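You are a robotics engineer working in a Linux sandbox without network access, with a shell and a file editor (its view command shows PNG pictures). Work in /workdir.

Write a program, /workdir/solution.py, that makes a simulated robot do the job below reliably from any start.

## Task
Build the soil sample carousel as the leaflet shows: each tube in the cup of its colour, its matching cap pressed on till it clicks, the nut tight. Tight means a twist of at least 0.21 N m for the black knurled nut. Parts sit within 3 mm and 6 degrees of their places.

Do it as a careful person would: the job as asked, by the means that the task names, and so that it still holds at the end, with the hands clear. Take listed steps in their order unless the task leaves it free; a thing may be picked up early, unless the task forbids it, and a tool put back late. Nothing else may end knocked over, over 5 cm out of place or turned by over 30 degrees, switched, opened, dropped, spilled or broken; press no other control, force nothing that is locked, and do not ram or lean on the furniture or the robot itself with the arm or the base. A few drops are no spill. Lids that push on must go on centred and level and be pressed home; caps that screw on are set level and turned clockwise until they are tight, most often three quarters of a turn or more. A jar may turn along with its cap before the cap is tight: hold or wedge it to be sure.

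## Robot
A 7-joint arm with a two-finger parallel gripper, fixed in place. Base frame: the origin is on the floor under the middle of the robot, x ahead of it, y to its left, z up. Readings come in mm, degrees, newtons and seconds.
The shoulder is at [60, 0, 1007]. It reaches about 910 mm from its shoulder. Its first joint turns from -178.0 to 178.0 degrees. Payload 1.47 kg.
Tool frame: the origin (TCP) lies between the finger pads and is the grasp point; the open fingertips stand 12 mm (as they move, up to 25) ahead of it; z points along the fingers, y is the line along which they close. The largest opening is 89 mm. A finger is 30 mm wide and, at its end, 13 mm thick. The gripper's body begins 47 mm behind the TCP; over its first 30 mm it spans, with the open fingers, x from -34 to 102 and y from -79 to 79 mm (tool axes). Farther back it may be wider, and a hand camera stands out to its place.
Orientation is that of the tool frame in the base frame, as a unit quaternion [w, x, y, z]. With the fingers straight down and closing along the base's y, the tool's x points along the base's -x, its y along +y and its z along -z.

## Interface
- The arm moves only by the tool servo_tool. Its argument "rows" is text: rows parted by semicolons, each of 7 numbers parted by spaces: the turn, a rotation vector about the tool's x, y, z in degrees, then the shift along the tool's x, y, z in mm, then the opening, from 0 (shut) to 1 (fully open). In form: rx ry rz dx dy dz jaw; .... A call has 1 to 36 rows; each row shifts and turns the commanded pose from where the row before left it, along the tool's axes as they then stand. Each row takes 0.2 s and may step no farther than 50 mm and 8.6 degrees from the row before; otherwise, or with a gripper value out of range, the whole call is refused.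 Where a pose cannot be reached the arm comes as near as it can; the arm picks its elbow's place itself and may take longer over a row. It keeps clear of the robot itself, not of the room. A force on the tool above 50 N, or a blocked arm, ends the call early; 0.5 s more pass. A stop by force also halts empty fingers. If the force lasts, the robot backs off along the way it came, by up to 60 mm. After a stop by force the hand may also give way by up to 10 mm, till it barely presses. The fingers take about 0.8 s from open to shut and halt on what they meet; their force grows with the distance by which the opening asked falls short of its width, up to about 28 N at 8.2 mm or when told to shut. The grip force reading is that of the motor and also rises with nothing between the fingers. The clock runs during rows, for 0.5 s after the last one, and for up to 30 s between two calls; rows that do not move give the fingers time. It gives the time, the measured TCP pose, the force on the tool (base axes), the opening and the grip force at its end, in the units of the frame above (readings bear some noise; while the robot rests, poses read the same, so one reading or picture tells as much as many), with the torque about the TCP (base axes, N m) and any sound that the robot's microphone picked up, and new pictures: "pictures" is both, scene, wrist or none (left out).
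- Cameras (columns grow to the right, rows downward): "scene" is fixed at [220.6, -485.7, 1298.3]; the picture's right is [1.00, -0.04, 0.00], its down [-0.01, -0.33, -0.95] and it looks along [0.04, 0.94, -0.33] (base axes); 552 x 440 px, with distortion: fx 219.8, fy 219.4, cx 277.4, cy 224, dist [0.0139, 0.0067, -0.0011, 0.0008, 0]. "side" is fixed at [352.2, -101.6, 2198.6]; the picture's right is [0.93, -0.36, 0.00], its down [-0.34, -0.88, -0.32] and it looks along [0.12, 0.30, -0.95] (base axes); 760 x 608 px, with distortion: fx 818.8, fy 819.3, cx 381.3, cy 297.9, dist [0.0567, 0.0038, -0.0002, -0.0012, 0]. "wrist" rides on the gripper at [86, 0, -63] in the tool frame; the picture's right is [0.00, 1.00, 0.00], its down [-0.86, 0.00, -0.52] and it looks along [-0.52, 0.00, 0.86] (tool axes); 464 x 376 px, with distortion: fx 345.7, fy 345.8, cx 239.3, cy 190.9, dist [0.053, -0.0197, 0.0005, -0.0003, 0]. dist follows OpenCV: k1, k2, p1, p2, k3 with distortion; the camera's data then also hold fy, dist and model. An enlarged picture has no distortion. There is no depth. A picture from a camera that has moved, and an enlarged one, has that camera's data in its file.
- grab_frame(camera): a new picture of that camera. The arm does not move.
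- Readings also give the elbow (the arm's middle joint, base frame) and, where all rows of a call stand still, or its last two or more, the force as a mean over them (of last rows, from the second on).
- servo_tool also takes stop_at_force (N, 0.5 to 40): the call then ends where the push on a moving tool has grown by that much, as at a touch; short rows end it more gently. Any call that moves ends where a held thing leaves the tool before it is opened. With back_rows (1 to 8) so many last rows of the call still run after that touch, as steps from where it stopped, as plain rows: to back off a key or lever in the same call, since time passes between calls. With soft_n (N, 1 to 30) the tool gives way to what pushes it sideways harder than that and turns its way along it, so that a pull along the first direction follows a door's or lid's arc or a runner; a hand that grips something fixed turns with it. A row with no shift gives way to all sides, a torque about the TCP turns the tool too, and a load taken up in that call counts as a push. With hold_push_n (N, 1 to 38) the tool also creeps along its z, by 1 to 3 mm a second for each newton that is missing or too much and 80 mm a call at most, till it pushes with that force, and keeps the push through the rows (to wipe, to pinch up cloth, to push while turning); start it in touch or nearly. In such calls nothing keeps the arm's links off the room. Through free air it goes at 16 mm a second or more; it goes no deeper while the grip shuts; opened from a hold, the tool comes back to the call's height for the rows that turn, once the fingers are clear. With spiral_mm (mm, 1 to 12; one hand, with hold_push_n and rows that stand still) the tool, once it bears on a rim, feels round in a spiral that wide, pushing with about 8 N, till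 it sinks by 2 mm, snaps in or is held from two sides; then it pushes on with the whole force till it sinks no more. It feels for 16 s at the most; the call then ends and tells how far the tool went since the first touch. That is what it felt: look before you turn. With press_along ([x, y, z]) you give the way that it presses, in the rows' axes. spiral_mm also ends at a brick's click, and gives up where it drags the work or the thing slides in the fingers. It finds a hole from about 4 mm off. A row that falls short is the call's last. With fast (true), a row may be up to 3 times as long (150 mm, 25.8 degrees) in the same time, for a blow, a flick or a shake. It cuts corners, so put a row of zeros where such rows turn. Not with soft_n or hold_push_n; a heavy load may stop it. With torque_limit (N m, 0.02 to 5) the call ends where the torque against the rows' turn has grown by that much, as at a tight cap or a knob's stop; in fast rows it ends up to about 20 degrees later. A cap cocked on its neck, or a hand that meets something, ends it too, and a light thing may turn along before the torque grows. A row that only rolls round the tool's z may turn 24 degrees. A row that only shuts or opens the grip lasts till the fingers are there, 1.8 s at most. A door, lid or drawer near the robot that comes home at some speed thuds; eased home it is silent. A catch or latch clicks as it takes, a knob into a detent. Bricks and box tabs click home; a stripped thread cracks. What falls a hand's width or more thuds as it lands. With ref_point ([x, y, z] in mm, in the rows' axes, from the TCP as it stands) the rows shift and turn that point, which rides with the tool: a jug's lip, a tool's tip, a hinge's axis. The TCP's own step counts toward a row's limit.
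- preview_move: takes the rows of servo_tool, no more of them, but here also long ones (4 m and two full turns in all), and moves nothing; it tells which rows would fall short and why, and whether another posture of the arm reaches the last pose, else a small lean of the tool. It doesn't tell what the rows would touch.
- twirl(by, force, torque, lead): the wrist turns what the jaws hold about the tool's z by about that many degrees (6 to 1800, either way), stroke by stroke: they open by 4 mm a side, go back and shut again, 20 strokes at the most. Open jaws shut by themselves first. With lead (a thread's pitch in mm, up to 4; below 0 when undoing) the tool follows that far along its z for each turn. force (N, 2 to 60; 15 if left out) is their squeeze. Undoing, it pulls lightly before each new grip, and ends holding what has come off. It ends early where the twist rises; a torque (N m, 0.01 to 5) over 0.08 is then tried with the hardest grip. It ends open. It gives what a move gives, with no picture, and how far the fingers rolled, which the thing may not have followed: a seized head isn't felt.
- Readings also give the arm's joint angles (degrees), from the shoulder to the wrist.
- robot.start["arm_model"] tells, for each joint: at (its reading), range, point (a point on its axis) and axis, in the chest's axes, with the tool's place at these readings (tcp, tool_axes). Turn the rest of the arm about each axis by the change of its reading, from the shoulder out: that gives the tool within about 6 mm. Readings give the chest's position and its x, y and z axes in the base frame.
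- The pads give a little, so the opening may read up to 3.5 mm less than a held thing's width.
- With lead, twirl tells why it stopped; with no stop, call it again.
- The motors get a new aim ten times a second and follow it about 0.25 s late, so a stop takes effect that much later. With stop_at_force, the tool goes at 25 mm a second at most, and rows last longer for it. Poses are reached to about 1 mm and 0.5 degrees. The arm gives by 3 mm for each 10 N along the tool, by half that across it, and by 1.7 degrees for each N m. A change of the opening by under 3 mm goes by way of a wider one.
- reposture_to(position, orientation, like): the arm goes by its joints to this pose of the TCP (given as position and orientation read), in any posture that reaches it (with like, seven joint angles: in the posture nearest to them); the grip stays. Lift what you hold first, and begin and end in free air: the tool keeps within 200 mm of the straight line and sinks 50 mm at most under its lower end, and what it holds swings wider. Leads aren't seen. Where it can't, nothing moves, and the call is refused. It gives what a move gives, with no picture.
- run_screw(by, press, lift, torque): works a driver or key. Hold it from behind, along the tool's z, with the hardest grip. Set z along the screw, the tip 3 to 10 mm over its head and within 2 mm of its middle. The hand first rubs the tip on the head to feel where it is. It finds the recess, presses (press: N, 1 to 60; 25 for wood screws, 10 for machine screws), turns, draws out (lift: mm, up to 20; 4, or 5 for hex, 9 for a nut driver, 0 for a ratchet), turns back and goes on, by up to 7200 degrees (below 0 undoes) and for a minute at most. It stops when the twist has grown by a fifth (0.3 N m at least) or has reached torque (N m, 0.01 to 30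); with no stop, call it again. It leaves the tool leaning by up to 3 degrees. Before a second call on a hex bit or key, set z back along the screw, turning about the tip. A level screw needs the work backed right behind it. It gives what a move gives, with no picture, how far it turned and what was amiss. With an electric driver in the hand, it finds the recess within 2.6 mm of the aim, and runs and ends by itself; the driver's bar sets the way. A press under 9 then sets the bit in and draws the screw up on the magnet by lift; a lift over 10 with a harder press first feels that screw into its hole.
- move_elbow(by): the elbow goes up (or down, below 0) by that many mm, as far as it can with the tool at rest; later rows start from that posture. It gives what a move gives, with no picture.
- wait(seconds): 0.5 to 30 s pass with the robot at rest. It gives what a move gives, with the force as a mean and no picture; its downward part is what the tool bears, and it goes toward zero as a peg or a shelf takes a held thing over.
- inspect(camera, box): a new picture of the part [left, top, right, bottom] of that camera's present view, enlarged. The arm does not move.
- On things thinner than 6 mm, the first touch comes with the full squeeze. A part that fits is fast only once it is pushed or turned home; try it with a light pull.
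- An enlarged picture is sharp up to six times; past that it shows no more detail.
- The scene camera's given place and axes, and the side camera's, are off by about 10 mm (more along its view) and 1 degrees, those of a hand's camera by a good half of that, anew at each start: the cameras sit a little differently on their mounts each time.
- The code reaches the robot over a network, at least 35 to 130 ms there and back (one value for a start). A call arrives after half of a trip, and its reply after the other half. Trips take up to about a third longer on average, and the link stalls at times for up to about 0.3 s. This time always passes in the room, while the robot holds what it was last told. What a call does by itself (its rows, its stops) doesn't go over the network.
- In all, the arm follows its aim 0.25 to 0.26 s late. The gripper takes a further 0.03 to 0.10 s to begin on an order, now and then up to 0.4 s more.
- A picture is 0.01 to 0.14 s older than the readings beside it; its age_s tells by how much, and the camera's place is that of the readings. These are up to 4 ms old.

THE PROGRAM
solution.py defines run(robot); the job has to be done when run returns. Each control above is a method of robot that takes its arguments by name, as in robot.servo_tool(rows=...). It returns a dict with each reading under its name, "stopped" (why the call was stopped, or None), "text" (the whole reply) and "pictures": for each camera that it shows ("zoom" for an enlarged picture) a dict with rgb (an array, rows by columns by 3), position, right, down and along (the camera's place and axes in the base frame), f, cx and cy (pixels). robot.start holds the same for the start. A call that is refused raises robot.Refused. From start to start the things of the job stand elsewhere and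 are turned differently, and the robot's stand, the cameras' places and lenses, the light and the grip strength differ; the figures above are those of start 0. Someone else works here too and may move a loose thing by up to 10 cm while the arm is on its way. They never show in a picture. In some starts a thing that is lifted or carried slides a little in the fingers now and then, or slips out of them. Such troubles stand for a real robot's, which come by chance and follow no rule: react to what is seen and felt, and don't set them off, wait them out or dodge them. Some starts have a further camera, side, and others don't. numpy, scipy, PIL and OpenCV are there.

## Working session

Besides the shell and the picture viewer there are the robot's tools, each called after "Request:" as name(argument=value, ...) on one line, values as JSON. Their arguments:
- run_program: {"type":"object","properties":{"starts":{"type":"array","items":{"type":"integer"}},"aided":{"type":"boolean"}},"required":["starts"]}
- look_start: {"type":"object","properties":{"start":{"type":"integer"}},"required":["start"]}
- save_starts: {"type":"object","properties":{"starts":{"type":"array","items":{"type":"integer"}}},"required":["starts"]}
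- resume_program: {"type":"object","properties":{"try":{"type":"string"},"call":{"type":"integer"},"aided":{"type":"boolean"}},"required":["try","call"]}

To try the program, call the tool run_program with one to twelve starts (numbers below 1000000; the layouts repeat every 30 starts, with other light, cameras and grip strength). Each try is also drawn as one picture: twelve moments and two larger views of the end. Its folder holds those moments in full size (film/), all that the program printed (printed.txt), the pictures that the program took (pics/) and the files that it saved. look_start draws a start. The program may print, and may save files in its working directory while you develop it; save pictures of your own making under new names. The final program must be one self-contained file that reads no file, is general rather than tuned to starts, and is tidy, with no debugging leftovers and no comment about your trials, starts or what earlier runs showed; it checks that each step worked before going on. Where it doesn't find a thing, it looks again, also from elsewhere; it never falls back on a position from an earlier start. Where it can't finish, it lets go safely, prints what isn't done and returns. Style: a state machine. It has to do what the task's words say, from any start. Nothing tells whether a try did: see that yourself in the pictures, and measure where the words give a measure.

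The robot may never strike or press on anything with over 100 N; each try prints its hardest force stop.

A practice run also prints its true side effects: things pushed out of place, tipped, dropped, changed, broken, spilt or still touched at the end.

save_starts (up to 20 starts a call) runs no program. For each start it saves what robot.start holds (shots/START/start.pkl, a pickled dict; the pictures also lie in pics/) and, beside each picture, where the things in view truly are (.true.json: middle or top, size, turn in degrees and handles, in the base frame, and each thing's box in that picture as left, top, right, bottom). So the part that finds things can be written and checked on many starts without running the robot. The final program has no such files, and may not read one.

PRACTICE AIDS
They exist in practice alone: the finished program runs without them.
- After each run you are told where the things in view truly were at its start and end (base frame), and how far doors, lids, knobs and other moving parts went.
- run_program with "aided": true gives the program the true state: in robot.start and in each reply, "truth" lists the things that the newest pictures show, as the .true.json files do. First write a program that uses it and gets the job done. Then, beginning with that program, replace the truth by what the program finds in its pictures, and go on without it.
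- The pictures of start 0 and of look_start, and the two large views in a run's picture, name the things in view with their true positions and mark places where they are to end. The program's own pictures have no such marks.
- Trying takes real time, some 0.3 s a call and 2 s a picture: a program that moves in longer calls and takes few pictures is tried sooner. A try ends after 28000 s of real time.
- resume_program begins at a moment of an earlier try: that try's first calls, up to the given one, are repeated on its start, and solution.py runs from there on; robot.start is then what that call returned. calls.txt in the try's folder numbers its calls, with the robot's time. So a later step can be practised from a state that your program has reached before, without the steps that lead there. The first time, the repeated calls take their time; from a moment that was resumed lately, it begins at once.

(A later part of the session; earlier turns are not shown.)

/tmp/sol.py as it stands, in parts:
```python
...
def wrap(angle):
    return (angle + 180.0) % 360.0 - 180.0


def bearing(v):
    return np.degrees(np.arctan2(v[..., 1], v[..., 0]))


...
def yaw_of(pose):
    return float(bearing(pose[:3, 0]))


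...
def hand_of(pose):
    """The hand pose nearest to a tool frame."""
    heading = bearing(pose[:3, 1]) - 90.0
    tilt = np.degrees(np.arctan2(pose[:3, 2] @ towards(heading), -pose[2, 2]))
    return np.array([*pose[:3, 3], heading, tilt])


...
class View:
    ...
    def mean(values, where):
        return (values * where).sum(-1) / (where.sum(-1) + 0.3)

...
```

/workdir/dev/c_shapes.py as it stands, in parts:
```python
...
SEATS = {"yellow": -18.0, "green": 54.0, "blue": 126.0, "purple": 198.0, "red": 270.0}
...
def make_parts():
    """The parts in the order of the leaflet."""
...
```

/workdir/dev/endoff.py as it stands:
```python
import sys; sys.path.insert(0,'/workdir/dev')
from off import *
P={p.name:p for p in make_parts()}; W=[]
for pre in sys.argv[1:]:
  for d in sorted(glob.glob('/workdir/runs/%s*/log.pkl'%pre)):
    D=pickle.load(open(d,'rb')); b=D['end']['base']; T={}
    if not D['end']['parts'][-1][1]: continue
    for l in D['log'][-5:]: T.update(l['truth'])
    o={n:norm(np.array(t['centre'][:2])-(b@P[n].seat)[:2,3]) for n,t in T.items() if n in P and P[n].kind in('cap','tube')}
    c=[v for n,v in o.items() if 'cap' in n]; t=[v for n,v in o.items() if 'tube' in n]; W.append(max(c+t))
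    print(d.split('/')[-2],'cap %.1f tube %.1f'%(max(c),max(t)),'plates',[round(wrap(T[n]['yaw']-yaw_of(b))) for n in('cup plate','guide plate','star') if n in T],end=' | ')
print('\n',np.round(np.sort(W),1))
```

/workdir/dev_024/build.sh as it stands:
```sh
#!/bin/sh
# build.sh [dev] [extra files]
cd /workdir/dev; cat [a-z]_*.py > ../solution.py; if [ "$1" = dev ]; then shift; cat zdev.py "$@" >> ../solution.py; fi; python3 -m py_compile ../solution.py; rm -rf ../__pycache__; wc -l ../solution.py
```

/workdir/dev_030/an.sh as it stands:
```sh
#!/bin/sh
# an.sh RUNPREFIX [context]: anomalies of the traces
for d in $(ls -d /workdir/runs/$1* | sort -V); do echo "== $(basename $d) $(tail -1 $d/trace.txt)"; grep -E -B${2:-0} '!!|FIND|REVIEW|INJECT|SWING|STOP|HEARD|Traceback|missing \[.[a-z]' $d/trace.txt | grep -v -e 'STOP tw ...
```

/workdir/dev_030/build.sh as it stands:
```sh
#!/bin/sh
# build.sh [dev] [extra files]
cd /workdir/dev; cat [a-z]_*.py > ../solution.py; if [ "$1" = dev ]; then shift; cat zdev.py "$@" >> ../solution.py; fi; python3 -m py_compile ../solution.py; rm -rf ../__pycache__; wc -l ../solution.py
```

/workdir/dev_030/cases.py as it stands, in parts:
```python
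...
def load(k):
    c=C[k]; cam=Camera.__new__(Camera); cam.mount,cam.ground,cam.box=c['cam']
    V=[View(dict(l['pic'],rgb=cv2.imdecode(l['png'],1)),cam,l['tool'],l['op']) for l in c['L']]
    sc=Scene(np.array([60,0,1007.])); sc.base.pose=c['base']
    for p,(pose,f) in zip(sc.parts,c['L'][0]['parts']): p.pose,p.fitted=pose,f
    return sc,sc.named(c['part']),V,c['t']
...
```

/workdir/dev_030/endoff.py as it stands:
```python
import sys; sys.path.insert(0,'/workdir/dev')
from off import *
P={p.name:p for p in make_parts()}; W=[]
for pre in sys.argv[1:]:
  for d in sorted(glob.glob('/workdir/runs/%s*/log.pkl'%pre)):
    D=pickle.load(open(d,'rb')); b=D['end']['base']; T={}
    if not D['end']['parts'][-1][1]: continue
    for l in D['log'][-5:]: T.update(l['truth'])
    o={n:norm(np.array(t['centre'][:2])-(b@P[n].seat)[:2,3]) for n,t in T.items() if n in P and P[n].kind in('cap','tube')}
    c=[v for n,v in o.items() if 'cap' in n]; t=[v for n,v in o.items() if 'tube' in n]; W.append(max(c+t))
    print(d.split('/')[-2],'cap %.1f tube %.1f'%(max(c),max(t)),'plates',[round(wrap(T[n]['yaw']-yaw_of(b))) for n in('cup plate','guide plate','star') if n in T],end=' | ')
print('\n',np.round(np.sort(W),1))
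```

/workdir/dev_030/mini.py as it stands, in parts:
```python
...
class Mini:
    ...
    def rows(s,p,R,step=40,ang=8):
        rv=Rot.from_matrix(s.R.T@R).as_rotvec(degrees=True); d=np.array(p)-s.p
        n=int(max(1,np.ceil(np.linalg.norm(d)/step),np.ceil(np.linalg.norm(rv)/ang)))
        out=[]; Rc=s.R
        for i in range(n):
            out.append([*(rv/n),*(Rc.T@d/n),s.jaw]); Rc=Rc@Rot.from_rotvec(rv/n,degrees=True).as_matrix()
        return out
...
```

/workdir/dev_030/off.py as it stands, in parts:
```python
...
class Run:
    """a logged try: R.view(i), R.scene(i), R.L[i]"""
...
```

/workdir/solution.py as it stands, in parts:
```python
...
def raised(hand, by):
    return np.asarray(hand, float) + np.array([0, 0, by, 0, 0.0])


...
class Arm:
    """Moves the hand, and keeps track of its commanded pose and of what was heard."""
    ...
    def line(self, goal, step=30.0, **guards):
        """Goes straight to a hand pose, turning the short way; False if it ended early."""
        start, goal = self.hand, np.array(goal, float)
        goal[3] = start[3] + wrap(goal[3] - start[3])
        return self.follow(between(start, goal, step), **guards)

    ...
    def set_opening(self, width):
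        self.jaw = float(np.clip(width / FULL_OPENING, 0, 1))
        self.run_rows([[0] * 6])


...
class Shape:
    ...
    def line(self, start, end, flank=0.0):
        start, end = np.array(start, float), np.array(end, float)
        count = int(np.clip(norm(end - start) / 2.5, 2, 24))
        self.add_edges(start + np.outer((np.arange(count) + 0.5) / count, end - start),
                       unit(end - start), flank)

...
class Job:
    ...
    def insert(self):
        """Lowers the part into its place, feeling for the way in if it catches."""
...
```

Request:
run_program(starts=[110,111,112,113,114,115,116,117,118,119,87,89], aided=true)

```text
start 110: the program ran to its end; ended at 1223 s after 733 calls; force stops 0; side effects: none; picture: runs/031_start110/film.png
truly, at the start (base frame, mm): brass collar middle [298.0, 355.0, 744.0], turned -62.0 degrees; white cup plate middle [286.0, 643.0, 762.0], turned 102.0 degrees; grey guide plate middle [697.0, 279.0, 761.0], turned -48.0 degrees; orange star keeper middle [566.0, 113.0, 750.0], turned 171.0 degrees; red sample tube middle [37.0, 622.0, 777.0], turned -72.0 degrees; yellow sample tube middle [470.0, 516.0, 777.0], turned -166.0 degrees; green sample tube middle [300.0, 440.0, 777.0], turned -156.0 degrees; blue sample tube middle [384.0, 381.0, 783.0], turned -73.0 degrees; purple sample tube middle [236.0, 339.0, 777.0], turned -52.0 degrees; red tube cap middle [199.0, 522.0, 747.0], turned -155.0 degrees; yellow tube cap middle [328.0, 300.0, 747.0], turned 36.0 degrees; green tube cap middle [360.0, 251.0, 747.0], turned -109.0 degrees; blue tube cap middle [438.0, 604.0, 747.0], turned -45.0 degrees; purple tube cap middle [516.0, 300.0, 747.0], turned 99.0 degrees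; black knurled nut middle [429.0, 185.0, 750.0], turned 122.0 degrees
truly, at the end (base frame, mm): brass collar middle [431.0, 403.0, 796.0], turned -63.0 degrees; white cup plate middle [432.0, 403.0, 823.0], turned -43.0 degrees; grey guide plate middle [432.0, 403.0, 866.0], turned -43.0 degrees; orange star keeper middle [428.0, 400.0, 897.0], turned -45.0 degrees; red sample tube middle [400.0, 369.0, 842.0], turned -83.0 degrees; yellow sample tube middle [454.0, 363.0, 842.0], turned 75.0 degrees; green sample tube middle [477.0, 412.0, 842.0], turned 35.0 degrees; blue sample tube middle [438.0, 449.0, 842.0], turned -141.0 degrees; purple sample tube middle [390.0, 423.0, 842.0], turned -80.0 degrees; red tube cap middle [400.0, 369.0, 879.0], turned 175.0 degrees; yellow tube cap middle [454.0, 363.0, 879.0], turned 77.0 degrees; green tube cap middle [477.0, 412.0, 879.0], turned 87.0 degrees; blue tube cap middle [438.0, 449.0, 879.0], turned -133.0 degrees; purple tube cap middle [390.0, 423.0, 879.0], turned -49.0 degrees; black knurled nut middle [431.0, 403.0, 917.0], turned 77.0 degrees; carousel leaflet middle [703.0, 566.0, 873.0], turned -38.0 degrees
approach: the nut is not where it was
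grasp: the fingers did not close on the collar
carry: the cup plate slipped out of the fingers
the yellow cap has clicked
the green cap has clicked
the blue cap has clicked
the purple cap has clicked
the red cap has clicked
the nut bears a twist of 0.30 N m
The carousel is built.

start 111: the program ran to its end; ended at 1194 s after 717 calls; force stops 0; side effects: none; picture: runs/031_start111/film.png
truly, at the start (base frame, mm): brass collar middle [646.0, 171.0, 744.0], turned 127.0 degrees; white cup plate middle [347.0, 379.0, 762.0], turned -44.0 degrees; grey guide plate middle [747.0, 94.0, 761.0], turned 114.0 degrees; orange star keeper middle [662.0, -63.0, 750.0], turned 81.0 degrees; red sample tube middle [86.0, 482.0, 777.0], turned -174.0 degrees; yellow sample tube middle [486.0, 410.0, 777.0], turned -55.0 degrees; green sample tube middle [435.0, 315.0, 777.0], turned 56.0 degrees; blue sample tube middle [213.0, 435.0, 777.0], turned 43.0 degrees; purple sample tube middle [477.0, 298.0, 783.0], turned -48.0 degrees; red tube cap middle [378.0, 226.0, 747.0], turned 2.0 degrees; yellow tube cap middle [685.0, 226.0, 747.0], turned 24.0 degrees; green tube cap middle [400.0, 141.0, 747.0], turned 42.0 degrees; blue tube cap middle [295.0, 200.0, 747.0], turned -40.0 degrees; purple tube cap middle [472.0, 152.0, 747.0], turned -154.0 degrees; black knurled nut middle [597.0, 36.0, 750.0], turned -5.0 degrees
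truly, at the end (base frame, mm): brass collar middle [502.0, 261.0, 796.0], turned 143.0 degrees; white cup plate middle [502.0, 262.0, 823.0], turned -45.0 degrees; grey guide plate middle [502.0, 262.0, 866.0], turned -45.0 degrees; orange star keeper middle [499.0, 258.0, 897.0], turned -45.0 degrees; red sample tube middle [470.0, 230.0, 842.0], turned -84.0 degrees; yellow sample tube middle [523.0, 221.0, 842.0], turned -36.0 degrees; green sample tube middle [548.0, 269.0, 842.0], turned -74.0 degrees; blue sample tube middle [510.0, 307.0, 842.0], turned -56.0 degrees; purple sample tube middle [461.0, 282.0, 842.0], turned 132.0 degrees; red tube cap middle [470.0, 230.0, 879.0], turned -56.0 degrees; yellow tube cap middle [523.0, 221.0, 879.0], turned 44.0 degrees; green tube cap middle [548.0, 269.0, 879.0], turned -127.0 degrees; blue tube cap middle [510.0, 307.0, 879.0], turned -79.0 degrees; purple tube cap middle [461.0, 282.0, 879.0], turned 130.0 degrees; black knurled nut middle [502.0, 262.0, 917.0], turned 1.0 degrees; carousel leaflet middle [753.0, 371.0, 873.0], turned -45.0 degrees
the yellow cap has clicked
the green cap has clicked
the blue cap has clicked
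grasp: the fingers did not close on the purple cap
the purple cap has clicked
the red cap has clicked
the nut bears a twist of 0.31 N m
The carousel is built.

start 112: the program ran to its end; ended at 1076 s after 649 calls; force stops 0; side effects: none; picture: runs/031_start112/film.png
truly, at the start (base frame, mm): brass collar middle [270.0, 300.0, 744.0], turned 93.0 degrees; white cup plate middle [243.0, 612.0, 762.0], turned -6.0 degrees; grey guide plate middle [493.0, 223.0, 761.0], turned 43.0 degrees; orange star keeper middle [650.0, 60.0, 750.0], turned 22.0 degrees; red sample tube middle [278.0, 403.0, 777.0], turned 120.0 degrees; yellow sample tube middle [57.0, 632.0, 777.0], turned 22.0 degrees; green sample tube middle [48.0, 461.0, 777.0], turned -76.0 degrees; blue sample tube middle [367.0, 469.0, 777.0], turned -123.0 degrees; purple sample tube middle [332.0, 499.0, 777.0], turned 36.0 degrees; red tube cap middle [158.0, 515.0, 747.0], turned -127.0 degrees; yellow tube cap middle [643.0, 219.0, 747.0], turned -167.0 degrees; green tube cap middle [373.0, 174.0, 747.0], turned 53.0 degrees; blue tube cap middle [233.0, 445.0, 747.0], turned 122.0 degrees; purple tube cap middle [481.0, 53.0, 747.0], turned 5.0 degrees; black knurled nut middle [445.0, 488.0, 750.0], turned 87.0 degrees
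truly, at the end (base frame, mm): brass collar middle [396.0, 368.0, 796.0], turned 70.0 degrees; white cup plate middle [396.0, 368.0, 823.0], turned -46.0 degrees; grey guide plate middle [396.0, 368.0, 866.0], turned -46.0 degrees; orange star keeper middle [393.0, 365.0, 897.0], turned -45.0 degrees; red sample tube middle [364.0, 335.0, 842.0], turned 110.0 degrees; yellow sample tube middle [416.0, 327.0, 842.0], turned 2.0 degrees; green sample tube middle [442.0, 374.0, 842.0], turned 114.0 degrees; blue sample tube middle [404.0, 414.0, 842.0], turned -164.0 degrees; purple sample tube middle [355.0, 389.0, 842.0], turned 55.0 degrees; red tube cap middle [364.0, 335.0, 879.0], turned 133.0 degrees; yellow tube cap middle [416.0, 327.0, 879.0], turned -118.0 degrees; green tube cap middle [442.0, 374.0, 879.0], turned -129.0 degrees; blue tube cap middle [404.0, 414.0, 879.0], turned 52.0 degrees; purple tube cap middle [355.0, 389.0, 879.0], turned -56.0 degrees; black knurled nut middle [396.0, 368.0, 917.0], turned 53.0 degrees; carousel leaflet middle [655.0, 527.0, 873.0], turned -48.0 degrees
the yellow cap has clicked
the green cap has clicked
the blue cap has clicked
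the purple cap has clicked
the red cap has clicked
grasp: the fingers did not close on the star
carry: the star slipped out of the fingers
the nut bears a twist of 0.33 N m
The carousel is built.

start 113: the program ran to its end; ended at 1152 s after 675 calls; force stops 0; side effects: none; picture: runs/031_start113/film.png
truly, at the start (base frame, mm): brass collar middle [395.0, 308.0, 744.0], turned 76.0 degrees; white cup plate middle [414.0, 442.0, 762.0], turned -45.0 degrees; grey guide plate middle [720.0, 232.0, 761.0], turned -86.0 degrees; orange star keeper middle [813.0, -24.0, 750.0], turned -150.0 degrees; red sample tube middle [552.0, 495.0, 777.0], turned -43.0 degrees; yellow sample tube middle [612.0, 396.0, 777.0], turned 82.0 degrees; green sample tube middle [148.0, 616.0, 777.0], turned 38.0 degrees; blue sample tube middle [489.0, 185.0, 777.0], turned -73.0 degrees; purple sample tube middle [499.0, 264.0, 783.0], turned 94.0 degrees; red tube cap middle [429.0, 233.0, 747.0], turned 28.0 degrees; yellow tube cap middle [657.0, 36.0, 747.0], turned 110.0 degrees; green tube cap middle [713.0, 12.0, 747.0], turned -122.0 degrees; blue tube cap middle [310.0, 508.0, 747.0], turned -113.0 degrees; purple tube cap middle [554.0, 148.0, 747.0], turned 178.0 degrees; black knurled nut middle [494.0, 107.0, 750.0], turned 57.0 degrees
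truly, at the end (base frame, mm): brass collar middle [537.0, 297.0, 796.0], turned 47.0 degrees; white cup plate middle [538.0, 297.0, 823.0], turned -45.0 degrees; grey guide plate middle [538.0, 297.0, 866.0], turned -46.0 degrees; orange star keeper middle [534.0, 294.0, 897.0], turned -45.0 degrees; red sample tube middle [505.0, 265.0, 842.0], turned -124.0 degrees; yellow sample tube middle [557.0, 256.0, 842.0], turned -18.0 degrees; green sample tube middle [583.0, 304.0, 842.0], turned -132.0 degrees; blue sample tube middle [546.0, 342.0, 842.0], turned -23.0 degrees; purple sample tube middle [497.0, 318.0, 842.0], turned 53.0 degrees; red tube cap middle [505.0, 265.0, 879.0], turned -162.0 degrees; yellow tube cap middle [557.0, 256.0, 879.0], turned 109.0 degrees; green tube cap middle [583.0, 304.0, 879.0], turned 7.0 degrees; blue tube cap middle [546.0, 342.0, 879.0], turned -172.0 degrees; purple tube cap middle [497.0, 318.0, 879.0], turned 97.0 degrees; black knurled nut middle [537.0, 297.0, 917.0], turned 25.0 degrees; carousel leaflet middle [747.0, 504.0, 873.0], turned -46.0 degrees
the yellow cap has clicked
the green cap has clicked
the blue cap has clicked
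the purple cap has clicked
the red cap has clicked
grasp: the fingers did not close on the nut
the nut bears a twist of 0.32 N m
The carousel is built.

start 114: the program ran to its end; ended at 1090 s after 653 calls; force stops 0; side effects: none; picture: runs/031_start114/film.png
truly, at the start (base frame, mm): brass collar middle [506.0, 162.0, 744.0], turned -127.0 degrees; white cup plate middle [297.0, 594.0, 762.0], turned -4.0 degrees; grey guide plate middle [548.0, 298.0, 761.0], turned -21.0 degrees; orange star keeper middle [712.0, 205.0, 750.0], turned -177.0 degrees; red sample tube middle [261.0, 329.0, 777.0], turned 49.0 degrees; yellow sample tube middle [489.0, 498.0, 753.0], turned 130.0 degrees; green sample tube middle [42.0, 529.0, 777.0], turned -35.0 degrees; blue sample tube middle [164.0, 676.0, 777.0], turned -176.0 degrees; purple sample tube middle [121.0, 616.0, 777.0], turned -6.0 degrees; red tube cap middle [326.0, 292.0, 747.0], turned 139.0 degrees; yellow tube cap middle [436.0, 194.0, 747.0], turned 74.0 degrees; green tube cap middle [396.0, 251.0, 747.0], turned -108.0 degrees; blue tube cap middle [305.0, 369.0, 747.0], turned 81.0 degrees; purple tube cap middle [633.0, 103.0, 747.0], turned -77.0 degrees; black knurled nut middle [561.0, 497.0, 750.0], turned -146.0 degrees
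truly, at the end (base frame, mm): brass collar middle [396.0, 438.0, 796.0], turned -114.0 degrees; white cup plate middle [396.0, 439.0, 823.0], turned -44.0 degrees; grey guide plate middle [396.0, 439.0, 866.0], turned -44.0 degrees; orange star keeper middle [393.0, 435.0, 897.0], turned -45.0 degrees; red sample tube middle [364.0, 406.0, 842.0], turned 49.0 degrees; yellow sample tube middle [417.0, 398.0, 842.0], turned -96.0 degrees; green sample tube middle [441.0, 446.0, 842.0], turned -65.0 degrees; blue sample tube middle [403.0, 484.0, 842.0], turned 85.0 degrees; purple sample tube middle [356.0, 459.0, 842.0], turned -35.0 degrees; red tube cap middle [364.0, 406.0, 879.0], turned 138.0 degrees; yellow tube cap middle [417.0, 398.0, 879.0], turned -166.0 degrees; green tube cap middle [441.0, 446.0, 879.0], turned 12.0 degrees; blue tube cap middle [403.0, 484.0, 879.0], turned 153.0 degrees; purple tube cap middle [356.0, 459.0, 879.0], turned -157.0 degrees; black knurled nut middle [396.0, 438.0, 917.0], turned -144.0 degrees; carousel leaflet middle [621.0, 652.0, 873.0], turned -47.0 degrees
the yellow cap has clicked
the green cap has clicked
the blue cap has clicked
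the purple cap has clicked
the red cap has clicked
the nut bears a twist of 0.31 N m
The carousel is built.

start 115: the program ran to its end; ended at 1152 s after 655 calls; force stops 0; side effects: none; picture: runs/031_start115/film.png
truly, at the start (base frame, mm): brass collar middle [551.0, 50.0, 744.0], turned -100.0 degrees; white cup plate middle [446.0, 541.0, 762.0], turned -121.0 degrees; grey guide plate middle [664.0, 280.0, 761.0], turned -23.0 degrees; orange star keeper middle [771.0, 112.0, 750.0], turned 19.0 degrees; red sample tube middle [172.0, 604.0, 777.0], turned 21.0 degrees; yellow sample tube middle [581.0, 454.0, 777.0], turned 118.0 degrees; green sample tube middle [293.0, 554.0, 777.0], turned -65.0 degrees; blue sample tube middle [602.0, 399.0, 777.0], turned 135.0 degrees; purple sample tube middle [354.0, 452.0, 777.0], turned 55.0 degrees; red tube cap middle [404.0, 405.0, 747.0], turned 138.0 degrees; yellow tube cap middle [362.0, 288.0, 747.0], turned 52.0 degrees; green tube cap middle [655.0, 40.0, 747.0], turned 138.0 degrees; blue tube cap middle [410.0, 251.0, 747.0], turned 177.0 degrees; purple tube cap middle [531.0, 118.0, 747.0], turned -85.0 degrees; black knurled nut middle [474.0, 195.0, 750.0], turned -160.0 degrees
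truly, at the end (base frame, mm): brass collar middle [502.0, 332.0, 796.0], turned -37.0 degrees; white cup plate middle [502.0, 332.0, 823.0], turned -45.0 degrees; grey guide plate middle [502.0, 333.0, 866.0], turned -45.0 degrees; orange star keeper middle [499.0, 329.0, 897.0], turned -45.0 degrees; red sample tube middle [470.0, 300.0, 842.0], turned -60.0 degrees; yellow sample tube middle [523.0, 292.0, 842.0], turned 167.0 degrees; green sample tube middle [547.0, 339.0, 842.0], turned -99.0 degrees; blue sample tube middle [510.0, 378.0, 842.0], turned -167.0 degrees; purple sample tube middle [461.0, 353.0, 842.0], turned 24.0 degrees; red tube cap middle [470.0, 300.0, 879.0], turned 108.0 degrees; yellow tube cap middle [523.0, 292.0, 879.0], turned 172.0 degrees; green tube cap middle [547.0, 339.0, 879.0], turned -82.0 degrees; blue tube cap middle [510.0, 378.0, 879.0], turned -74.0 degrees; purple tube cap middle [461.0, 353.0, 879.0], turned -155.0 degrees; black knurled nut middle [502.0, 332.0, 917.0], turned -172.0 degrees; carousel leaflet middle [773.0, 502.0, 873.0], turned -44.0 degrees
the yellow cap has clicked
the green cap has clicked
the blue cap has clicked
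the purple cap has clicked
the red cap has clicked
the nut bears a twist of 0.30 N m
The carousel is built.

start 116: the program ran to its end; ended at 1193 s after 707 calls; force stops 0; side effects: none; picture: runs/031_start116/film.png
truly, at the start (base frame, mm): brass collar middle [494.0, 485.0, 744.0], turned -45.0 degrees; white cup plate middle [356.0, 575.0, 762.0], turned -48.0 degrees; grey guide plate middle [622.0, 269.0, 761.0], turned -45.0 degrees; orange star keeper middle [701.0, 93.0, 750.0], turned 34.0 degrees; red sample tube middle [69.0, 550.0, 777.0], turned 113.0 degrees; yellow sample tube middle [149.0, 412.0, 777.0], turned 137.0 degrees; green sample tube middle [416.0, 463.0, 777.0], turned 15.0 degrees; blue sample tube middle [267.0, 508.0, 777.0], turned -161.0 degrees; purple sample tube middle [227.0, 592.0, 777.0], turned -105.0 degrees; red tube cap middle [391.0, 229.0, 747.0], turned 42.0 degrees; yellow tube cap middle [434.0, 271.0, 747.0], turned -109.0 degrees; green tube cap middle [597.0, 413.0, 747.0], turned 89.0 degrees; blue tube cap middle [366.0, 434.0, 747.0], turned 149.0 degrees; purple tube cap middle [569.0, 135.0, 747.0], turned -168.0 degrees; black knurled nut middle [484.0, 231.0, 750.0], turned 93.0 degrees
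truly, at the end (base frame, mm): brass collar middle [467.0, 368.0, 796.0], turned -50.0 degrees; white cup plate middle [467.0, 368.0, 823.0], turned -45.0 degrees; grey guide plate middle [467.0, 368.0, 866.0], turned -45.0 degrees; orange star keeper middle [463.0, 365.0, 897.0], turned -45.0 degrees; red sample tube middle [434.0, 335.0, 842.0], turned 103.0 degrees; yellow sample tube middle [488.0, 326.0, 842.0], turned -104.0 degrees; green sample tube middle [512.0, 374.0, 842.0], turned 55.0 degrees; blue sample tube middle [474.0, 414.0, 842.0], turned 99.0 degrees; purple sample tube middle [426.0, 389.0, 842.0], turned -134.0 degrees; red tube cap middle [434.0, 335.0, 879.0], turned -58.0 degrees; yellow tube cap middle [488.0, 326.0, 879.0], turned -140.0 degrees; green tube cap middle [512.0, 374.0, 879.0], turned 119.0 degrees; blue tube cap middle [474.0, 414.0, 879.0], turned 164.0 degrees; purple tube cap middle [426.0, 389.0, 879.0], turned 121.0 degrees; black knurled nut middle [467.0, 368.0, 917.0], turned 56.0 degrees; carousel leaflet middle [726.0, 518.0, 873.0], turned -50.0 degrees
the yellow cap has clicked
the green cap has clicked
carry: the blue cap slipped out of the fingers
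the blue cap has clicked
the purple cap has clicked
the red cap has clicked
the nut bears a twist of 0.34 N m
The carousel is built.

start 117: the program ran to its end; ended at 1151 s after 683 calls; force stops 0; side effects: none; picture: runs/031_start117/film.png
truly, at the start (base frame, mm): brass collar middle [369.0, 229.0, 744.0], turned 105.0 degrees; white cup plate middle [306.0, 582.0, 762.0], turned 134.0 degrees; grey guide plate middle [609.0, 261.0, 761.0], turned 59.0 degrees; orange star keeper middle [752.0, 69.0, 750.0], turned 39.0 degrees; red sample tube middle [346.0, 240.0, 753.0], turned -32.0 degrees; yellow sample tube middle [290.0, 421.0, 777.0], turned 166.0 degrees; green sample tube middle [321.0, 369.0, 777.0], turned -64.0 degrees; blue sample tube middle [350.0, 480.0, 777.0], turned 135.0 degrees; purple sample tube middle [163.0, 629.0, 777.0], turned -154.0 degrees; red tube cap middle [240.0, 462.0, 747.0], turned 143.0 degrees; yellow tube cap middle [297.0, 248.0, 747.0], turned 80.0 degrees; green tube cap middle [578.0, 115.0, 747.0], turned 47.0 degrees; blue tube cap middle [188.0, 491.0, 747.0], turned 121.0 degrees; purple tube cap middle [515.0, 416.0, 747.0], turned -67.0 degrees; black knurled nut middle [410.0, 163.0, 750.0], turned -39.0 degrees
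truly, at the end (base frame, mm): brass collar middle [431.0, 333.0, 796.0], turned 124.0 degrees; white cup plate middle [431.0, 332.0, 823.0], turned -45.0 degrees; grey guide plate middle [432.0, 333.0, 866.0], turned -45.0 degrees; orange star keeper middle [428.0, 330.0, 897.0], turned -45.0 degrees; red sample tube middle [399.0, 300.0, 842.0], turned -119.0 degrees; yellow sample tube middle [452.0, 292.0, 842.0], turned 166.0 degrees; green sample tube middle [477.0, 339.0, 842.0], turned -75.0 degrees; blue sample tube middle [439.0, 377.0, 842.0], turned 85.0 degrees; purple sample tube middle [391.0, 353.0, 842.0], turned 175.0 degrees; red tube cap middle [399.0, 300.0, 879.0], turned 42.0 degrees; yellow tube cap middle [452.0, 292.0, 879.0], turned -171.0 degrees; green tube cap middle [477.0, 339.0, 879.0], turned -173.0 degrees; blue tube cap middle [439.0, 377.0, 879.0], turned 61.0 degrees; purple tube cap middle [391.0, 353.0, 879.0], turned -17.0 degrees; black knurled nut middle [431.0, 332.0, 917.0], turned -91.0 degrees; carousel leaflet middle [592.0, 580.0, 873.0], turned -40.0 degrees
approach: the collar is not where it was
the yellow cap has clicked
the green cap has clicked
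the blue cap has clicked
the purple cap has clicked
the red cap has clicked
the nut bears a twist of 0.36 N m
The carousel is built.

start 118: the program ran to its end; ended at 1263 s after 761 calls; force stops 0; side effects: none; picture: runs/031_start118/film.png
truly, at the start (base frame, mm): brass collar middle [505.0, -49.0, 744.0], turned -128.0 degrees; white cup plate middle [666.0, 234.0, 762.0], turned 32.0 degrees; grey guide plate middle [650.0, -190.0, 761.0], turned 79.0 degrees; orange star keeper middle [640.0, -416.0, 750.0], turned -71.0 degrees; red sample tube middle [520.0, -85.0, 753.0], turned -88.0 degrees; yellow sample tube middle [538.0, 55.0, 777.0], turned 21.0 degrees; green sample tube middle [708.0, 369.0, 777.0], turned 7.0 degrees; blue sample tube middle [643.0, 33.0, 783.0], turned 64.0 degrees; purple sample tube middle [524.0, 398.0, 777.0], turned 150.0 degrees; red tube cap middle [472.0, -109.0, 747.0], turned -18.0 degrees; yellow tube cap middle [523.0, -275.0, 747.0], turned 122.0 degrees; green tube cap middle [768.0, -220.0, 747.0], turned -137.0 degrees; blue tube cap middle [770.0, -1.0, 747.0], turned -98.0 degrees; purple tube cap middle [444.0, 127.0, 747.0], turned -10.0 degrees; black knurled nut middle [508.0, -363.0, 750.0], turned -79.0 degrees
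truly, at the end (base frame, mm): brass collar middle [640.0, -20.0, 796.0], turned -108.0 degrees; white cup plate middle [640.0, -20.0, 823.0], turned -90.0 degrees; grey guide plate middle [640.0, -20.0, 866.0], turned -90.0 degrees; orange star keeper middle [636.0, -20.0, 897.0], turned -90.0 degrees; red sample tube middle [594.0, -20.0, 842.0], turned -156.0 degrees; yellow sample tube middle [625.0, -63.0, 842.0], turned 142.0 degrees; green sample tube middle [677.0, -47.0, 842.0], turned -53.0 degrees; blue sample tube middle [678.0, 7.0, 842.0], turned -76.0 degrees; purple sample tube middle [626.0, 24.0, 842.0], turned -21.0 degrees; red tube cap middle [594.0, -20.0, 879.0], turned 102.0 degrees; yellow tube cap middle [625.0, -63.0, 879.0], turned 179.0 degrees; green tube cap middle [677.0, -47.0, 879.0], turned -137.0 degrees; blue tube cap middle [678.0, 7.0, 879.0], turned 132.0 degrees; purple tube cap middle [626.0, 24.0, 879.0], turned 90.0 degrees; black knurled nut middle [640.0, -20.0, 917.0], turned -59.0 degrees; carousel leaflet middle [932.0, -58.0, 873.0], turned -82.0 degrees
the yellow cap has clicked
the green cap has clicked
the blue cap has clicked
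the purple cap has clicked
the red cap has clicked
the nut bears a twist of 0.32 N m
The carousel is built.

start 119: the program ran to its end; ended at 1160 s after 670 calls; force stops 0; side effects: none; picture: runs/031_start119/film.png
truly, at the start (base frame, mm): brass collar middle [390.0, 200.0, 744.0], turned -50.0 degrees; white cup plate middle [321.0, 569.0, 762.0], turned -167.0 degrees; grey guide plate middle [563.0, 336.0, 761.0], turned -82.0 degrees; orange star keeper middle [789.0, 275.0, 750.0], turned -26.0 degrees; red sample tube middle [189.0, 604.0, 777.0], turned -133.0 degrees; yellow sample tube middle [214.0, 489.0, 777.0], turned -8.0 degrees; green sample tube middle [102.0, 622.0, 777.0], turned -126.0 degrees; blue sample tube middle [182.0, 408.0, 777.0], turned 140.0 degrees; purple sample tube middle [346.0, 334.0, 753.0], turned -48.0 degrees; red tube cap middle [503.0, 203.0, 747.0], turned 138.0 degrees; yellow tube cap middle [613.0, 167.0, 747.0], turned -90.0 degrees; green tube cap middle [354.0, 273.0, 747.0], turned -94.0 degrees; blue tube cap middle [280.0, 307.0, 747.0], turned 166.0 degrees; purple tube cap middle [537.0, 100.0, 747.0], turned -109.0 degrees; black knurled nut middle [664.0, 134.0, 750.0], turned 117.0 degrees
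truly, at the end (base frame, mm): brass collar middle [431.0, 403.0, 796.0], turned -43.0 degrees; white cup plate middle [432.0, 403.0, 823.0], turned -45.0 degrees; grey guide plate middle [432.0, 403.0, 866.0], turned -45.0 degrees; orange star keeper middle [428.0, 400.0, 897.0], turned -45.0 degrees; red sample tube middle [399.0, 370.0, 842.0], turned -144.0 degrees; yellow sample tube middle [452.0, 362.0, 842.0], turned 111.0 degrees; green sample tube middle [477.0, 410.0, 842.0], turned -156.0 degrees; blue sample tube middle [439.0, 448.0, 842.0], turned 39.0 degrees; purple sample tube middle [391.0, 424.0, 842.0], turned 155.0 degrees; red tube cap middle [399.0, 370.0, 879.0], turned -93.0 degrees; yellow tube cap middle [452.0, 362.0, 879.0], turned -81.0 degrees; green tube cap middle [477.0, 410.0, 879.0], turned 95.0 degrees; blue tube cap middle [439.0, 448.0, 879.0], turned 76.0 degrees; purple tube cap middle [391.0, 424.0, 879.0], turned -179.0 degrees; black knurled nut middle [431.0, 403.0, 917.0], turned 132.0 degrees; carousel leaflet middle [629.0, 632.0, 873.0], turned -38.0 degrees
the yellow cap has clicked
the green cap has clicked
the blue cap has clicked
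the purple cap has clicked
the red cap has clicked
the nut bears a twist of 0.36 N m
The carousel is built.

start 87: the program ran to its end; ended at 1279 s after 738 calls; force stops 0; side effects: none; picture: runs/031_start87/film.png
truly, at the start (base frame, mm): brass collar middle [369.0, 229.0, 744.0], turned 105.0 degrees; white cup plate middle [306.0, 582.0, 762.0], turned 134.0 degrees; grey guide plate middle [609.0, 261.0, 761.0], turned 59.0 degrees; orange star keeper middle [752.0, 69.0, 750.0], turned 39.0 degrees; red sample tube middle [346.0, 240.0, 753.0], turned -32.0 degrees; yellow sample tube middle [290.0, 421.0, 777.0], turned 166.0 degrees; green sample tube middle [321.0, 369.0, 777.0], turned -64.0 degrees; blue sample tube middle [350.0, 480.0, 777.0], turned 135.0 degrees; purple sample tube middle [163.0, 629.0, 777.0], turned -154.0 degrees; red tube cap middle [240.0, 462.0, 747.0], turned 143.0 degrees; yellow tube cap middle [297.0, 248.0, 747.0], turned 80.0 degrees; green tube cap middle [578.0, 115.0, 747.0], turned 47.0 degrees; blue tube cap middle [188.0, 491.0, 747.0], turned 121.0 degrees; purple tube cap middle [515.0, 416.0, 747.0], turned -67.0 degrees; black knurled nut middle [410.0, 163.0, 750.0], turned -39.0 degrees
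truly, at the end (base frame, mm): brass collar middle [431.0, 333.0, 796.0], turned 144.0 degrees; white cup plate middle [432.0, 332.0, 823.0], turned -45.0 degrees; grey guide plate middle [432.0, 332.0, 866.0], turned -45.0 degrees; orange star keeper middle [429.0, 329.0, 897.0], turned -45.0 degrees; red sample tube middle [399.0, 299.0, 842.0], turned -116.0 degrees; yellow sample tube middle [453.0, 291.0, 842.0], turned -175.0 degrees; green sample tube middle [477.0, 339.0, 842.0], turned 145.0 degrees; blue sample tube middle [439.0, 377.0, 842.0], turned 35.0 degrees; purple sample tube middle [390.0, 354.0, 842.0], turned 176.0 degrees; red tube cap middle [399.0, 299.0, 879.0], turned 52.0 degrees; yellow tube cap middle [453.0, 291.0, 879.0], turned -168.0 degrees; green tube cap middle [477.0, 339.0, 879.0], turned -167.0 degrees; blue tube cap middle [439.0, 377.0, 879.0], turned 45.0 degrees; purple tube cap middle [390.0, 354.0, 879.0], turned -6.0 degrees; black knurled nut middle [431.0, 332.0, 917.0], turned -91.0 degrees; carousel leaflet middle [592.0, 580.0, 873.0], turned -40.0 degrees
approach: the collar is not where it was
the yellow cap has clicked
grasp: the green cap slipped out of the fingers
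the green cap has clicked
insert: the blue cap stops 7 mm short of its place
the blue cap has clicked
the purple cap has clicked
the red cap has clicked
the nut bears a twist of 0.30 N m
The carousel is built.

start 89: the program ran to its end; ended at 1304 s after 753 calls; force stops 0; side effects: none; picture: runs/031_start89/film.png
truly, at the start (base frame, mm): brass collar middle [390.0, 200.0, 744.0], turned -50.0 degrees; white cup plate middle [321.0, 569.0, 762.0], turned -167.0 degrees; grey guide plate middle [563.0, 336.0, 761.0], turned -82.0 degrees; orange star keeper middle [789.0, 275.0, 750.0], turned -26.0 degrees; red sample tube middle [189.0, 604.0, 777.0], turned -133.0 degrees; yellow sample tube middle [214.0, 489.0, 777.0], turned -8.0 degrees; green sample tube middle [102.0, 622.0, 777.0], turned -126.0 degrees; blue sample tube middle [182.0, 408.0, 777.0], turned 140.0 degrees; purple sample tube middle [346.0, 334.0, 753.0], turned -48.0 degrees; red tube cap middle [503.0, 203.0, 747.0], turned 138.0 degrees; yellow tube cap middle [613.0, 167.0, 747.0], turned -90.0 degrees; green tube cap middle [354.0, 273.0, 747.0], turned -94.0 degrees; blue tube cap middle [280.0, 307.0, 747.0], turned 166.0 degrees; purple tube cap middle [537.0, 100.0, 747.0], turned -109.0 degrees; black knurled nut middle [664.0, 134.0, 750.0], turned 117.0 degrees
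truly, at the end (base frame, mm): brass collar middle [432.0, 403.0, 796.0], turned -50.0 degrees; white cup plate middle [432.0, 403.0, 823.0], turned -45.0 degrees; grey guide plate middle [432.0, 403.0, 866.0], turned -46.0 degrees; orange star keeper middle [429.0, 400.0, 897.0], turned -45.0 degrees; red sample tube middle [399.0, 371.0, 842.0], turned -144.0 degrees; yellow sample tube middle [451.0, 362.0, 842.0], turned 114.0 degrees; green sample tube middle [476.0, 409.0, 842.0], turned 61.0 degrees; blue sample tube middle [439.0, 448.0, 842.0], turned 39.0 degrees; purple sample tube middle [391.0, 424.0, 842.0], turned 156.0 degrees; red tube cap middle [399.0, 371.0, 879.0], turned -93.0 degrees; yellow tube cap middle [451.0, 362.0, 879.0], turned -79.0 degrees; green tube cap middle [476.0, 409.0, 879.0], turned -15.0 degrees; blue tube cap middle [439.0, 448.0, 879.0], turned 75.0 degrees; purple tube cap middle [391.0, 424.0, 879.0], turned -179.0 degrees; black knurled nut middle [431.0, 403.0, 917.0], turned 131.0 degrees; carousel leaflet middle [629.0, 632.0, 873.0], turned -38.0 degrees
the yellow cap has clicked
carry: the green cap slipped out of the fingers
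the green cap has clicked
the blue cap has clicked
the purple cap has clicked
the red cap has clicked
the nut bears a twist of 0.28 N m
The carousel is built.
```

```bash
cd /workdir; export OMP_NUM_THREADS=1 OPENBLAS_NUM_THREADS=1; rm -rf dev_031; cp -r dev dev_031; sh dev/build.sh; cp solution.py final_031.py; python3 dev/endoff.py 031 | tail -1;  grep -E 'click  .*red|check .*red cap|PRESS' runs/031_start110/trace.txt | sed -e 's/  */ /g' -e 's/ cpu[0-9.]*//' | cut -c1-260; python3 - <<'EOF'
import sys; sys.path.insert(0,'dev')
from off import *
for n in ('110',):
    R=Run('031_start'+n); print(n,[(l['state'][:3],l['part'][:3],l['truth'].get('guide plate',{}).get('yaw')) for i,l in enumerate(R.L) if l['state'] in('check','align') and ('cap' in l['part'] or 'tube' in l['part'] or l['part'] in('star','nut'))])
EOF
sh dev/an.sh 031 | grep -v -e SWING -e 'FIND' | cut -c1-140
```

```text
2263 ../solution.py
 [0.7 0.8 0.8 0.8 0.9 1.  1.  1.1 1.2 1.4 1.5 1.9]
 PRESS at left 50.5 7 ['spiral_mm'] went [-0.4, -0.5, -54.0]: stopped in row 3: it sank and bears again, or is held from two sides; 
 PRESS at left 76.1 7 ['spiral_mm'] went [-0.2, 0.0, -79.1]: 
 964 c643 v94 click red cap left -1.3 heard snap from [-0.5, 0.3] 0.3/-0.6/-1N* v0.8/-1.0/1N* v0.2/-1.4/3N* v0.5/-1.9/5N* 0.6/-1.5/2N* 0.3/-1.3/2N*
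 968 c648 v94 check red cap off [0.3, -2.4, -1.4] yaw -0.0 lean 0.5
110 [('ali', 'yel', -45.0), ('che', 'yel', -45.0), ('ali', 'gre', -45.0), ('che', 'gre', -45.0), ('ali', 'blu', -45.0), ('che', 'blu', -45.0), ('ali', 'pur', -45.0), ('che', 'pur', -45.0), ('ali', 'red', -45.0), ('che', 'red', -45.0), ('ali', 'yel', -45.0), ('che', 'yel', -45.0), ('ali', 'gre', -45.0), ('che', 'gre', -45.0), ('ali', 'blu', -45.0), ('che', 'blu', -46.0), ('ali', 'pur', -46.0), ('che', 'pur', -46.0), ('ali', 'red', -46.0), ('che', 'red', -43.0), ('ali', 'sta', -43.0), ('che', 'sta', -43.0), ('ali', 'nut', -43.0), ('che', 'nut', -43.0)]
== 031_start87 real 2078 cpu 197
 324 c223 v46 approach collar !! Trouble('the collar is not where it was')
 STOP servo_tool the held thing left the tool; the commanded pose is now the measured one [578.0, 115.8, 797.1] [14.0, 25.0, -1.0, 114.0, 1.
 797 c510 v78 grasp green cap op 0.0 f23 !! Trouble('the green cap slipped out of the fingers')
 913 c578 v86 insert blue cap left 6.8 heard !! Trouble('the blue cap stops 7 mm short of its place')
== 031_start89 real 2557 cpu 353
 STOP servo_tool the held thing left the tool; the commanded pose is now the measured one [448.6, 242.7, 803.7] [38.0, 13.0, -6.0, 131.0, 2.
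 721 c466 v73 carry green cap !! Trouble('the green cap slipped out of the fingers')
== 031_start110 real 2761 cpu 427
 231 c174 v42 approach nut !! Trouble('the nut is not where it was')
 290 c205 v47 grasp collar op 38.1 f0 !! Trouble('the fingers did not close on the collar')
 STOP servo_tool the held thing left the tool; the commanded pose is now the measured one [287.0, 642.4, 821.1] [70.0, 52.0, 2.0, 64.0, -1.0
 405 c277 v56 carry cup plate !! Trouble('the cup plate slipped out of the fingers')
== 031_start111 real 1824 cpu 153
 819 c559 v82 grasp purple cap op 41.6 f0 !! Trouble('the fingers did not close on the purple cap')
== 031_start112 real 1964 cpu 222
 761 c525 v80 grasp star op 33.9 f0 !! Trouble('the fingers did not close on the star')
 STOP servo_tool the held thing left the tool; the commanded pose is now the measured one [555.9, 338.5, 823.2] [24.0, 34.0, 12.0, 94.0, -9.
 810 c557 v84 carry star !! Trouble('the star slipped out of the fingers')
== 031_start113 real 2542 cpu 380
 914 c610 v89 grasp nut op 41.7 f0 !! Trouble('the fingers did not close on the nut')
== 031_start114 real 2508 cpu 377
== 031_start115 real 2627 cpu 418
== 031_start116 real 1764 cpu 139
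 STOP servo_tool the held thing left the tool; the commanded pose is now the measured one [468.0, 467.2, 939.0] [54.0, 31.0, -7.0, 80.0, 4.0
 722 c494 v75 carry blue cap !! Trouble('the blue cap slipped out of the fingers')
== 031_start117 real 2143 cpu 243
 306 c223 v46 approach collar !! Trouble('the collar is not where it was')
== 031_start118 real 2598 cpu 365
== 031_start119 real 2240 cpu 284
```

```bash
cd /workdir; export OMP_NUM_THREADS=1 OPENBLAS_NUM_THREADS=1; sed -n '/^def finger_boxes/,/^$/p' dev/[a-z]_*.py; cat > /tmp/y.py <<'EOF'
import sys; sys.path.insert(0,'/workdir/dev')
from off import *
P={p.name:p for p in make_parts()}; rows=[]
for d in sorted(glob.glob('/workdir/runs/02[1-3]_*/log.pkl')+glob.glob('/workdir/runs/031_*/log.pkl')):
    D=pickle.load(open(d,'rb')); L=D['log']; b=D['end']['base']
    for i,l in enumerate(L[:-1]):
        m=L[i+1]
        if l['state']=='align' and m['state']=='check' and 'cap' in l['part'] and 'guide plate' in l['truth'] and 'guide plate' in m['truth']:
            h=hand_of(m['tool']); pl=b@P[l['part']].seat; out=bearing(pl[:2,3]-b[:2,3])
            rows.append((d.split('/')[-2],l['part'],round(wrap(h[3]-out)),round(h[4]),wrap(l['truth']['guide plate']['yaw']-yaw_of(b)),wrap(m['truth']['guide plate']['yaw']-yaw_of(b))))
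import collections
for c in SEATS:
    r=[x for x in rows if x[1].startswith(c)]; print(c,len(r),'rms after %.2f'%np.sqrt(np.mean([x[5]**2 for x in r])),'changes>=1.5:',[(x[0][:3]+x[0][9:],x[2],round(x[4]),round(x[5])) for x in r if abs(x[5]-x[4])>1.5])
    print('   headings',sorted(collections.Counter(int(round(x[2]/10)*10) for x in r).items()))
EOF
python3 /tmp/y.py
```

```text
def finger_boxes(opening):
    """The boxes of the finger on the side of +y: lowest and highest corner in the tool frame."""
    y, tip = opening / 2, fingertip(opening)
    return np.array([[[-15, y, tip - 38], [15, y + 7, tip]],
                     [[-8, y, tip - 50], [8, y + 13, tip]],
                     [[-12, y + 2, tip - 75], [12, y + 24, tip - 36]],
                     [[-12, y + 2, tip - 80], [12, y + 40, tip - 52]]])

yellow 48 rms after 0.84 changes>=1.5: [('021120', 173, -1, 1), ('021127', -177, -1, 1), ('022132', -177, 0, 3), ('022134', -37, 0, 2), ('023154', -177, 1, -1), ('023159', 173, 1, -2)]
   headings [(-180, 22), (-170, 2), (-150, 1), (-40, 4), (140, 1), (170, 13), (180, 5)]
green 48 rms after 0.79 changes>=1.5: [('021128', -179, -1, 1), ('022132', -139, 3, 1), ('022134', -139, 2, 0), ('022136', 176, -2, 0), ('022139', -179, 0, 2), ('022155', -179, 0, 2)]
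   headings [(-180, 33), (-170, 6), (-150, 1), (-140, 7), (180, 1)]
blue 48 rms after 0.72 changes>=1.5: []
   headings [(-180, 5), (-170, 7), (-150, 1), (-140, 10), (40, 25)]
purple 48 rms after 1.04 changes>=1.5: [('021121', -173, 1, -1), ('021125', -173, 0, -2), ('021127', 37, 1, -2), ('022136', -148, 0, 2), ('023151', -173, -1, 1)]
   headings [(-180, 1), (-170, 35), (-150, 2), (40, 10)]
red 47 rms after 0.75 changes>=1.5: [('021127', -35, -2, 0), ('022136', -50, 2, 0), ('022139', -45, -3, -1), ('031110', -35, -1, 2)]
   headings [(-140, 5), (-120, 2), (-50, 1), (-40, 17), (40, 20), (140, 2)]
```

```bash
cd /workdir; export OMP_NUM_THREADS=1 OPENBLAS_NUM_THREADS=1; grep -E -B3 'align .*red cap' runs/031_start110/trace.txt | cut -c1-150;  grep -E 'insert .*red cap' runs/031_start110/trace.txt; sed -n 632,648p runs/031_start110/calls.txt | tr '\n' ';'; cat > dev/probe.py <<'EOF'


def run(robot):
    arm = Arm(robot)
    def say(tag):
        r = robot.grab_frame(camera="wrist"); T = {t["name"]: t for t in r.get("truth") or []}
        r = robot.grab_frame(camera="scene"); T.update({t["name"]: t for t in r.get("truth") or []})
        x = [(T[n]["centre"], T[n]["tilt"]) for n in ("red tube cap", "red sample tube", "yellow tube cap", "purple tube cap") if n in T], T["grey guide plate"]["yaw"], T["white cup plate"]["yaw"]
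        print(tag, arm.reply["position"], arm.reply["contact_force"], arm.opening, arm.heard, x); arm.heard = ""
    arm.jaw = 0.0
    say("start")
    arm.set_opening(42); say("open")
    arm.line(raised(arm.hand, 10)); say("up10")
    arm.line(raised(arm.hand, 60)); say("up70")
EOF
cd dev; cat [a-z]_*.py probe.py > ../solution.py
```

```text
 953 c632 v93 carry     red cap     cpu2.3 
       hold ok=True e1.00 c0.92 d[-1.29, 0.04, 3.82] rot[0.0, 0.3, -0.2] err [-1.2, -0.6, -1.1] tilt 0
       fitted red tube e0.86 c0.78 n129 off [-0.2, -0.3, -0.0]
 956 c635 v93 align     red cap     cpu1.1 
 958 c636 v94 insert    red cap     cpu0.0 left -1.4 heard snap 
632 952.7 s servo_tool;633 953.8 s wait;634 954.1 s inspect;635 955.9 s servo_tool;636 958.1 s servo_tool;637 958.9 s servo_tool;638 959.6 s servo_tool;639 960.4 s servo_tool;640 961.2 s servo_tool;641 962.0 s servo_tool;642 962.8 s servo_tool;643 963.5 s servo_tool;644 964.5 s servo_tool;645 965.7 s servo_tool;646 967.1 s servo_tool;647 968.1 s wait;648 968.2 s inspect;
```

Request:
resume_program(try="031_start110", call=643, aided=true)

```text
start 110: the program ran to its end; ended at 960 s after 11 calls; force stops 0; side effects: none; picture: runs/032_start110/film.png
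truly, at the start (base frame, mm): brass collar middle [298.0, 355.0, 744.0], turned -62.0 degrees; white cup plate middle [286.0, 643.0, 762.0], turned 102.0 degrees; grey guide plate middle [697.0, 279.0, 761.0], turned -48.0 degrees; orange star keeper middle [566.0, 113.0, 750.0], turned 171.0 degrees; red sample tube middle [37.0, 622.0, 777.0], turned -72.0 degrees; yellow sample tube middle [470.0, 516.0, 777.0], turned -166.0 degrees; green sample tube middle [300.0, 440.0, 777.0], turned -156.0 degrees; blue sample tube middle [384.0, 381.0, 783.0], turned -73.0 degrees; purple sample tube middle [236.0, 339.0, 777.0], turned -52.0 degrees; red tube cap middle [199.0, 522.0, 747.0], turned -155.0 degrees; yellow tube cap middle [328.0, 300.0, 747.0], turned 36.0 degrees; green tube cap middle [360.0, 251.0, 747.0], turned -109.0 degrees; blue tube cap middle [438.0, 604.0, 747.0], turned -45.0 degrees; purple tube cap middle [516.0, 300.0, 747.0], turned 99.0 degrees; black knurled nut middle [429.0, 185.0, 750.0], turned 122.0 degrees
truly, at the end (base frame, mm): brass collar middle [432.0, 403.0, 796.0], turned -65.0 degrees; white cup plate middle [432.0, 403.0, 823.0], turned -45.0 degrees; grey guide plate middle [432.0, 403.0, 866.0], turned -45.0 degrees; orange star keeper middle [566.0, 113.0, 750.0], turned 171.0 degrees; red sample tube middle [399.0, 371.0, 842.0], turned -82.0 degrees; yellow sample tube middle [453.0, 362.0, 842.0], turned 72.0 degrees; green sample tube middle [477.0, 411.0, 842.0], turned 32.0 degrees; blue sample tube middle [439.0, 449.0, 842.0], turned -143.0 degrees; purple sample tube middle [390.0, 424.0, 842.0], turned -82.0 degrees; red tube cap middle [399.0, 371.0, 880.0], turned 176.0 degrees; yellow tube cap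 middle [453.0, 362.0, 879.0], turned 75.0 degrees; green tube cap middle [477.0, 411.0, 879.0], turned 87.0 degrees; blue tube cap middle [439.0, 449.0, 879.0], turned -134.0 degrees; purple tube cap middle [390.0, 424.0, 879.0], turned -50.0 degrees; black knurled nut middle [429.0, 185.0, 750.0], turned 122.0 degrees; carousel leaflet middle [703.0, 566.0, 873.0], turned -38.0 degrees
start [399.5, 371.3, 908.7] [-0.2, -0.2, -0.3] 30.8  ([([400.0, 371.0, 886.0], 4), ([399.0, 371.0, 842.0], 0), ([453.0, 362.0, 879.0], 0), ([390.0, 424.0, 879.0], 0)], -45.0, -45.0)
open [399.5, 371.3, 908.8] [0.2, -0.6, -0.5] 42.3  ([([399.0, 371.0, 880.0], 0), ([399.0, 371.0, 842.0], 0), ([453.0, 362.0, 879.0], 0), ([390.0, 424.0, 879.0], 0)], -45.0, -45.0)
up10 [399.4, 371.2, 918.7] [-0.1, -0.2, -0.3] 42.3  ([([399.0, 371.0, 880.0], 0), ([399.0, 371.0, 842.0], 0), ([453.0, 362.0, 879.0], 0), ([390.0, 424.0, 879.0], 0)], -45.0, -45.0)
up70 [400.3, 369.8, 979.2] [0.6, 0.0, 0.5] 42.3  ([([399.0, 371.0, 880.0], 0), ([399.0, 371.0, 842.0], 0), ([453.0, 362.0, 879.0], 0), ([390.0, 424.0, 879.0], 0)], -45.0, -45.0)
```

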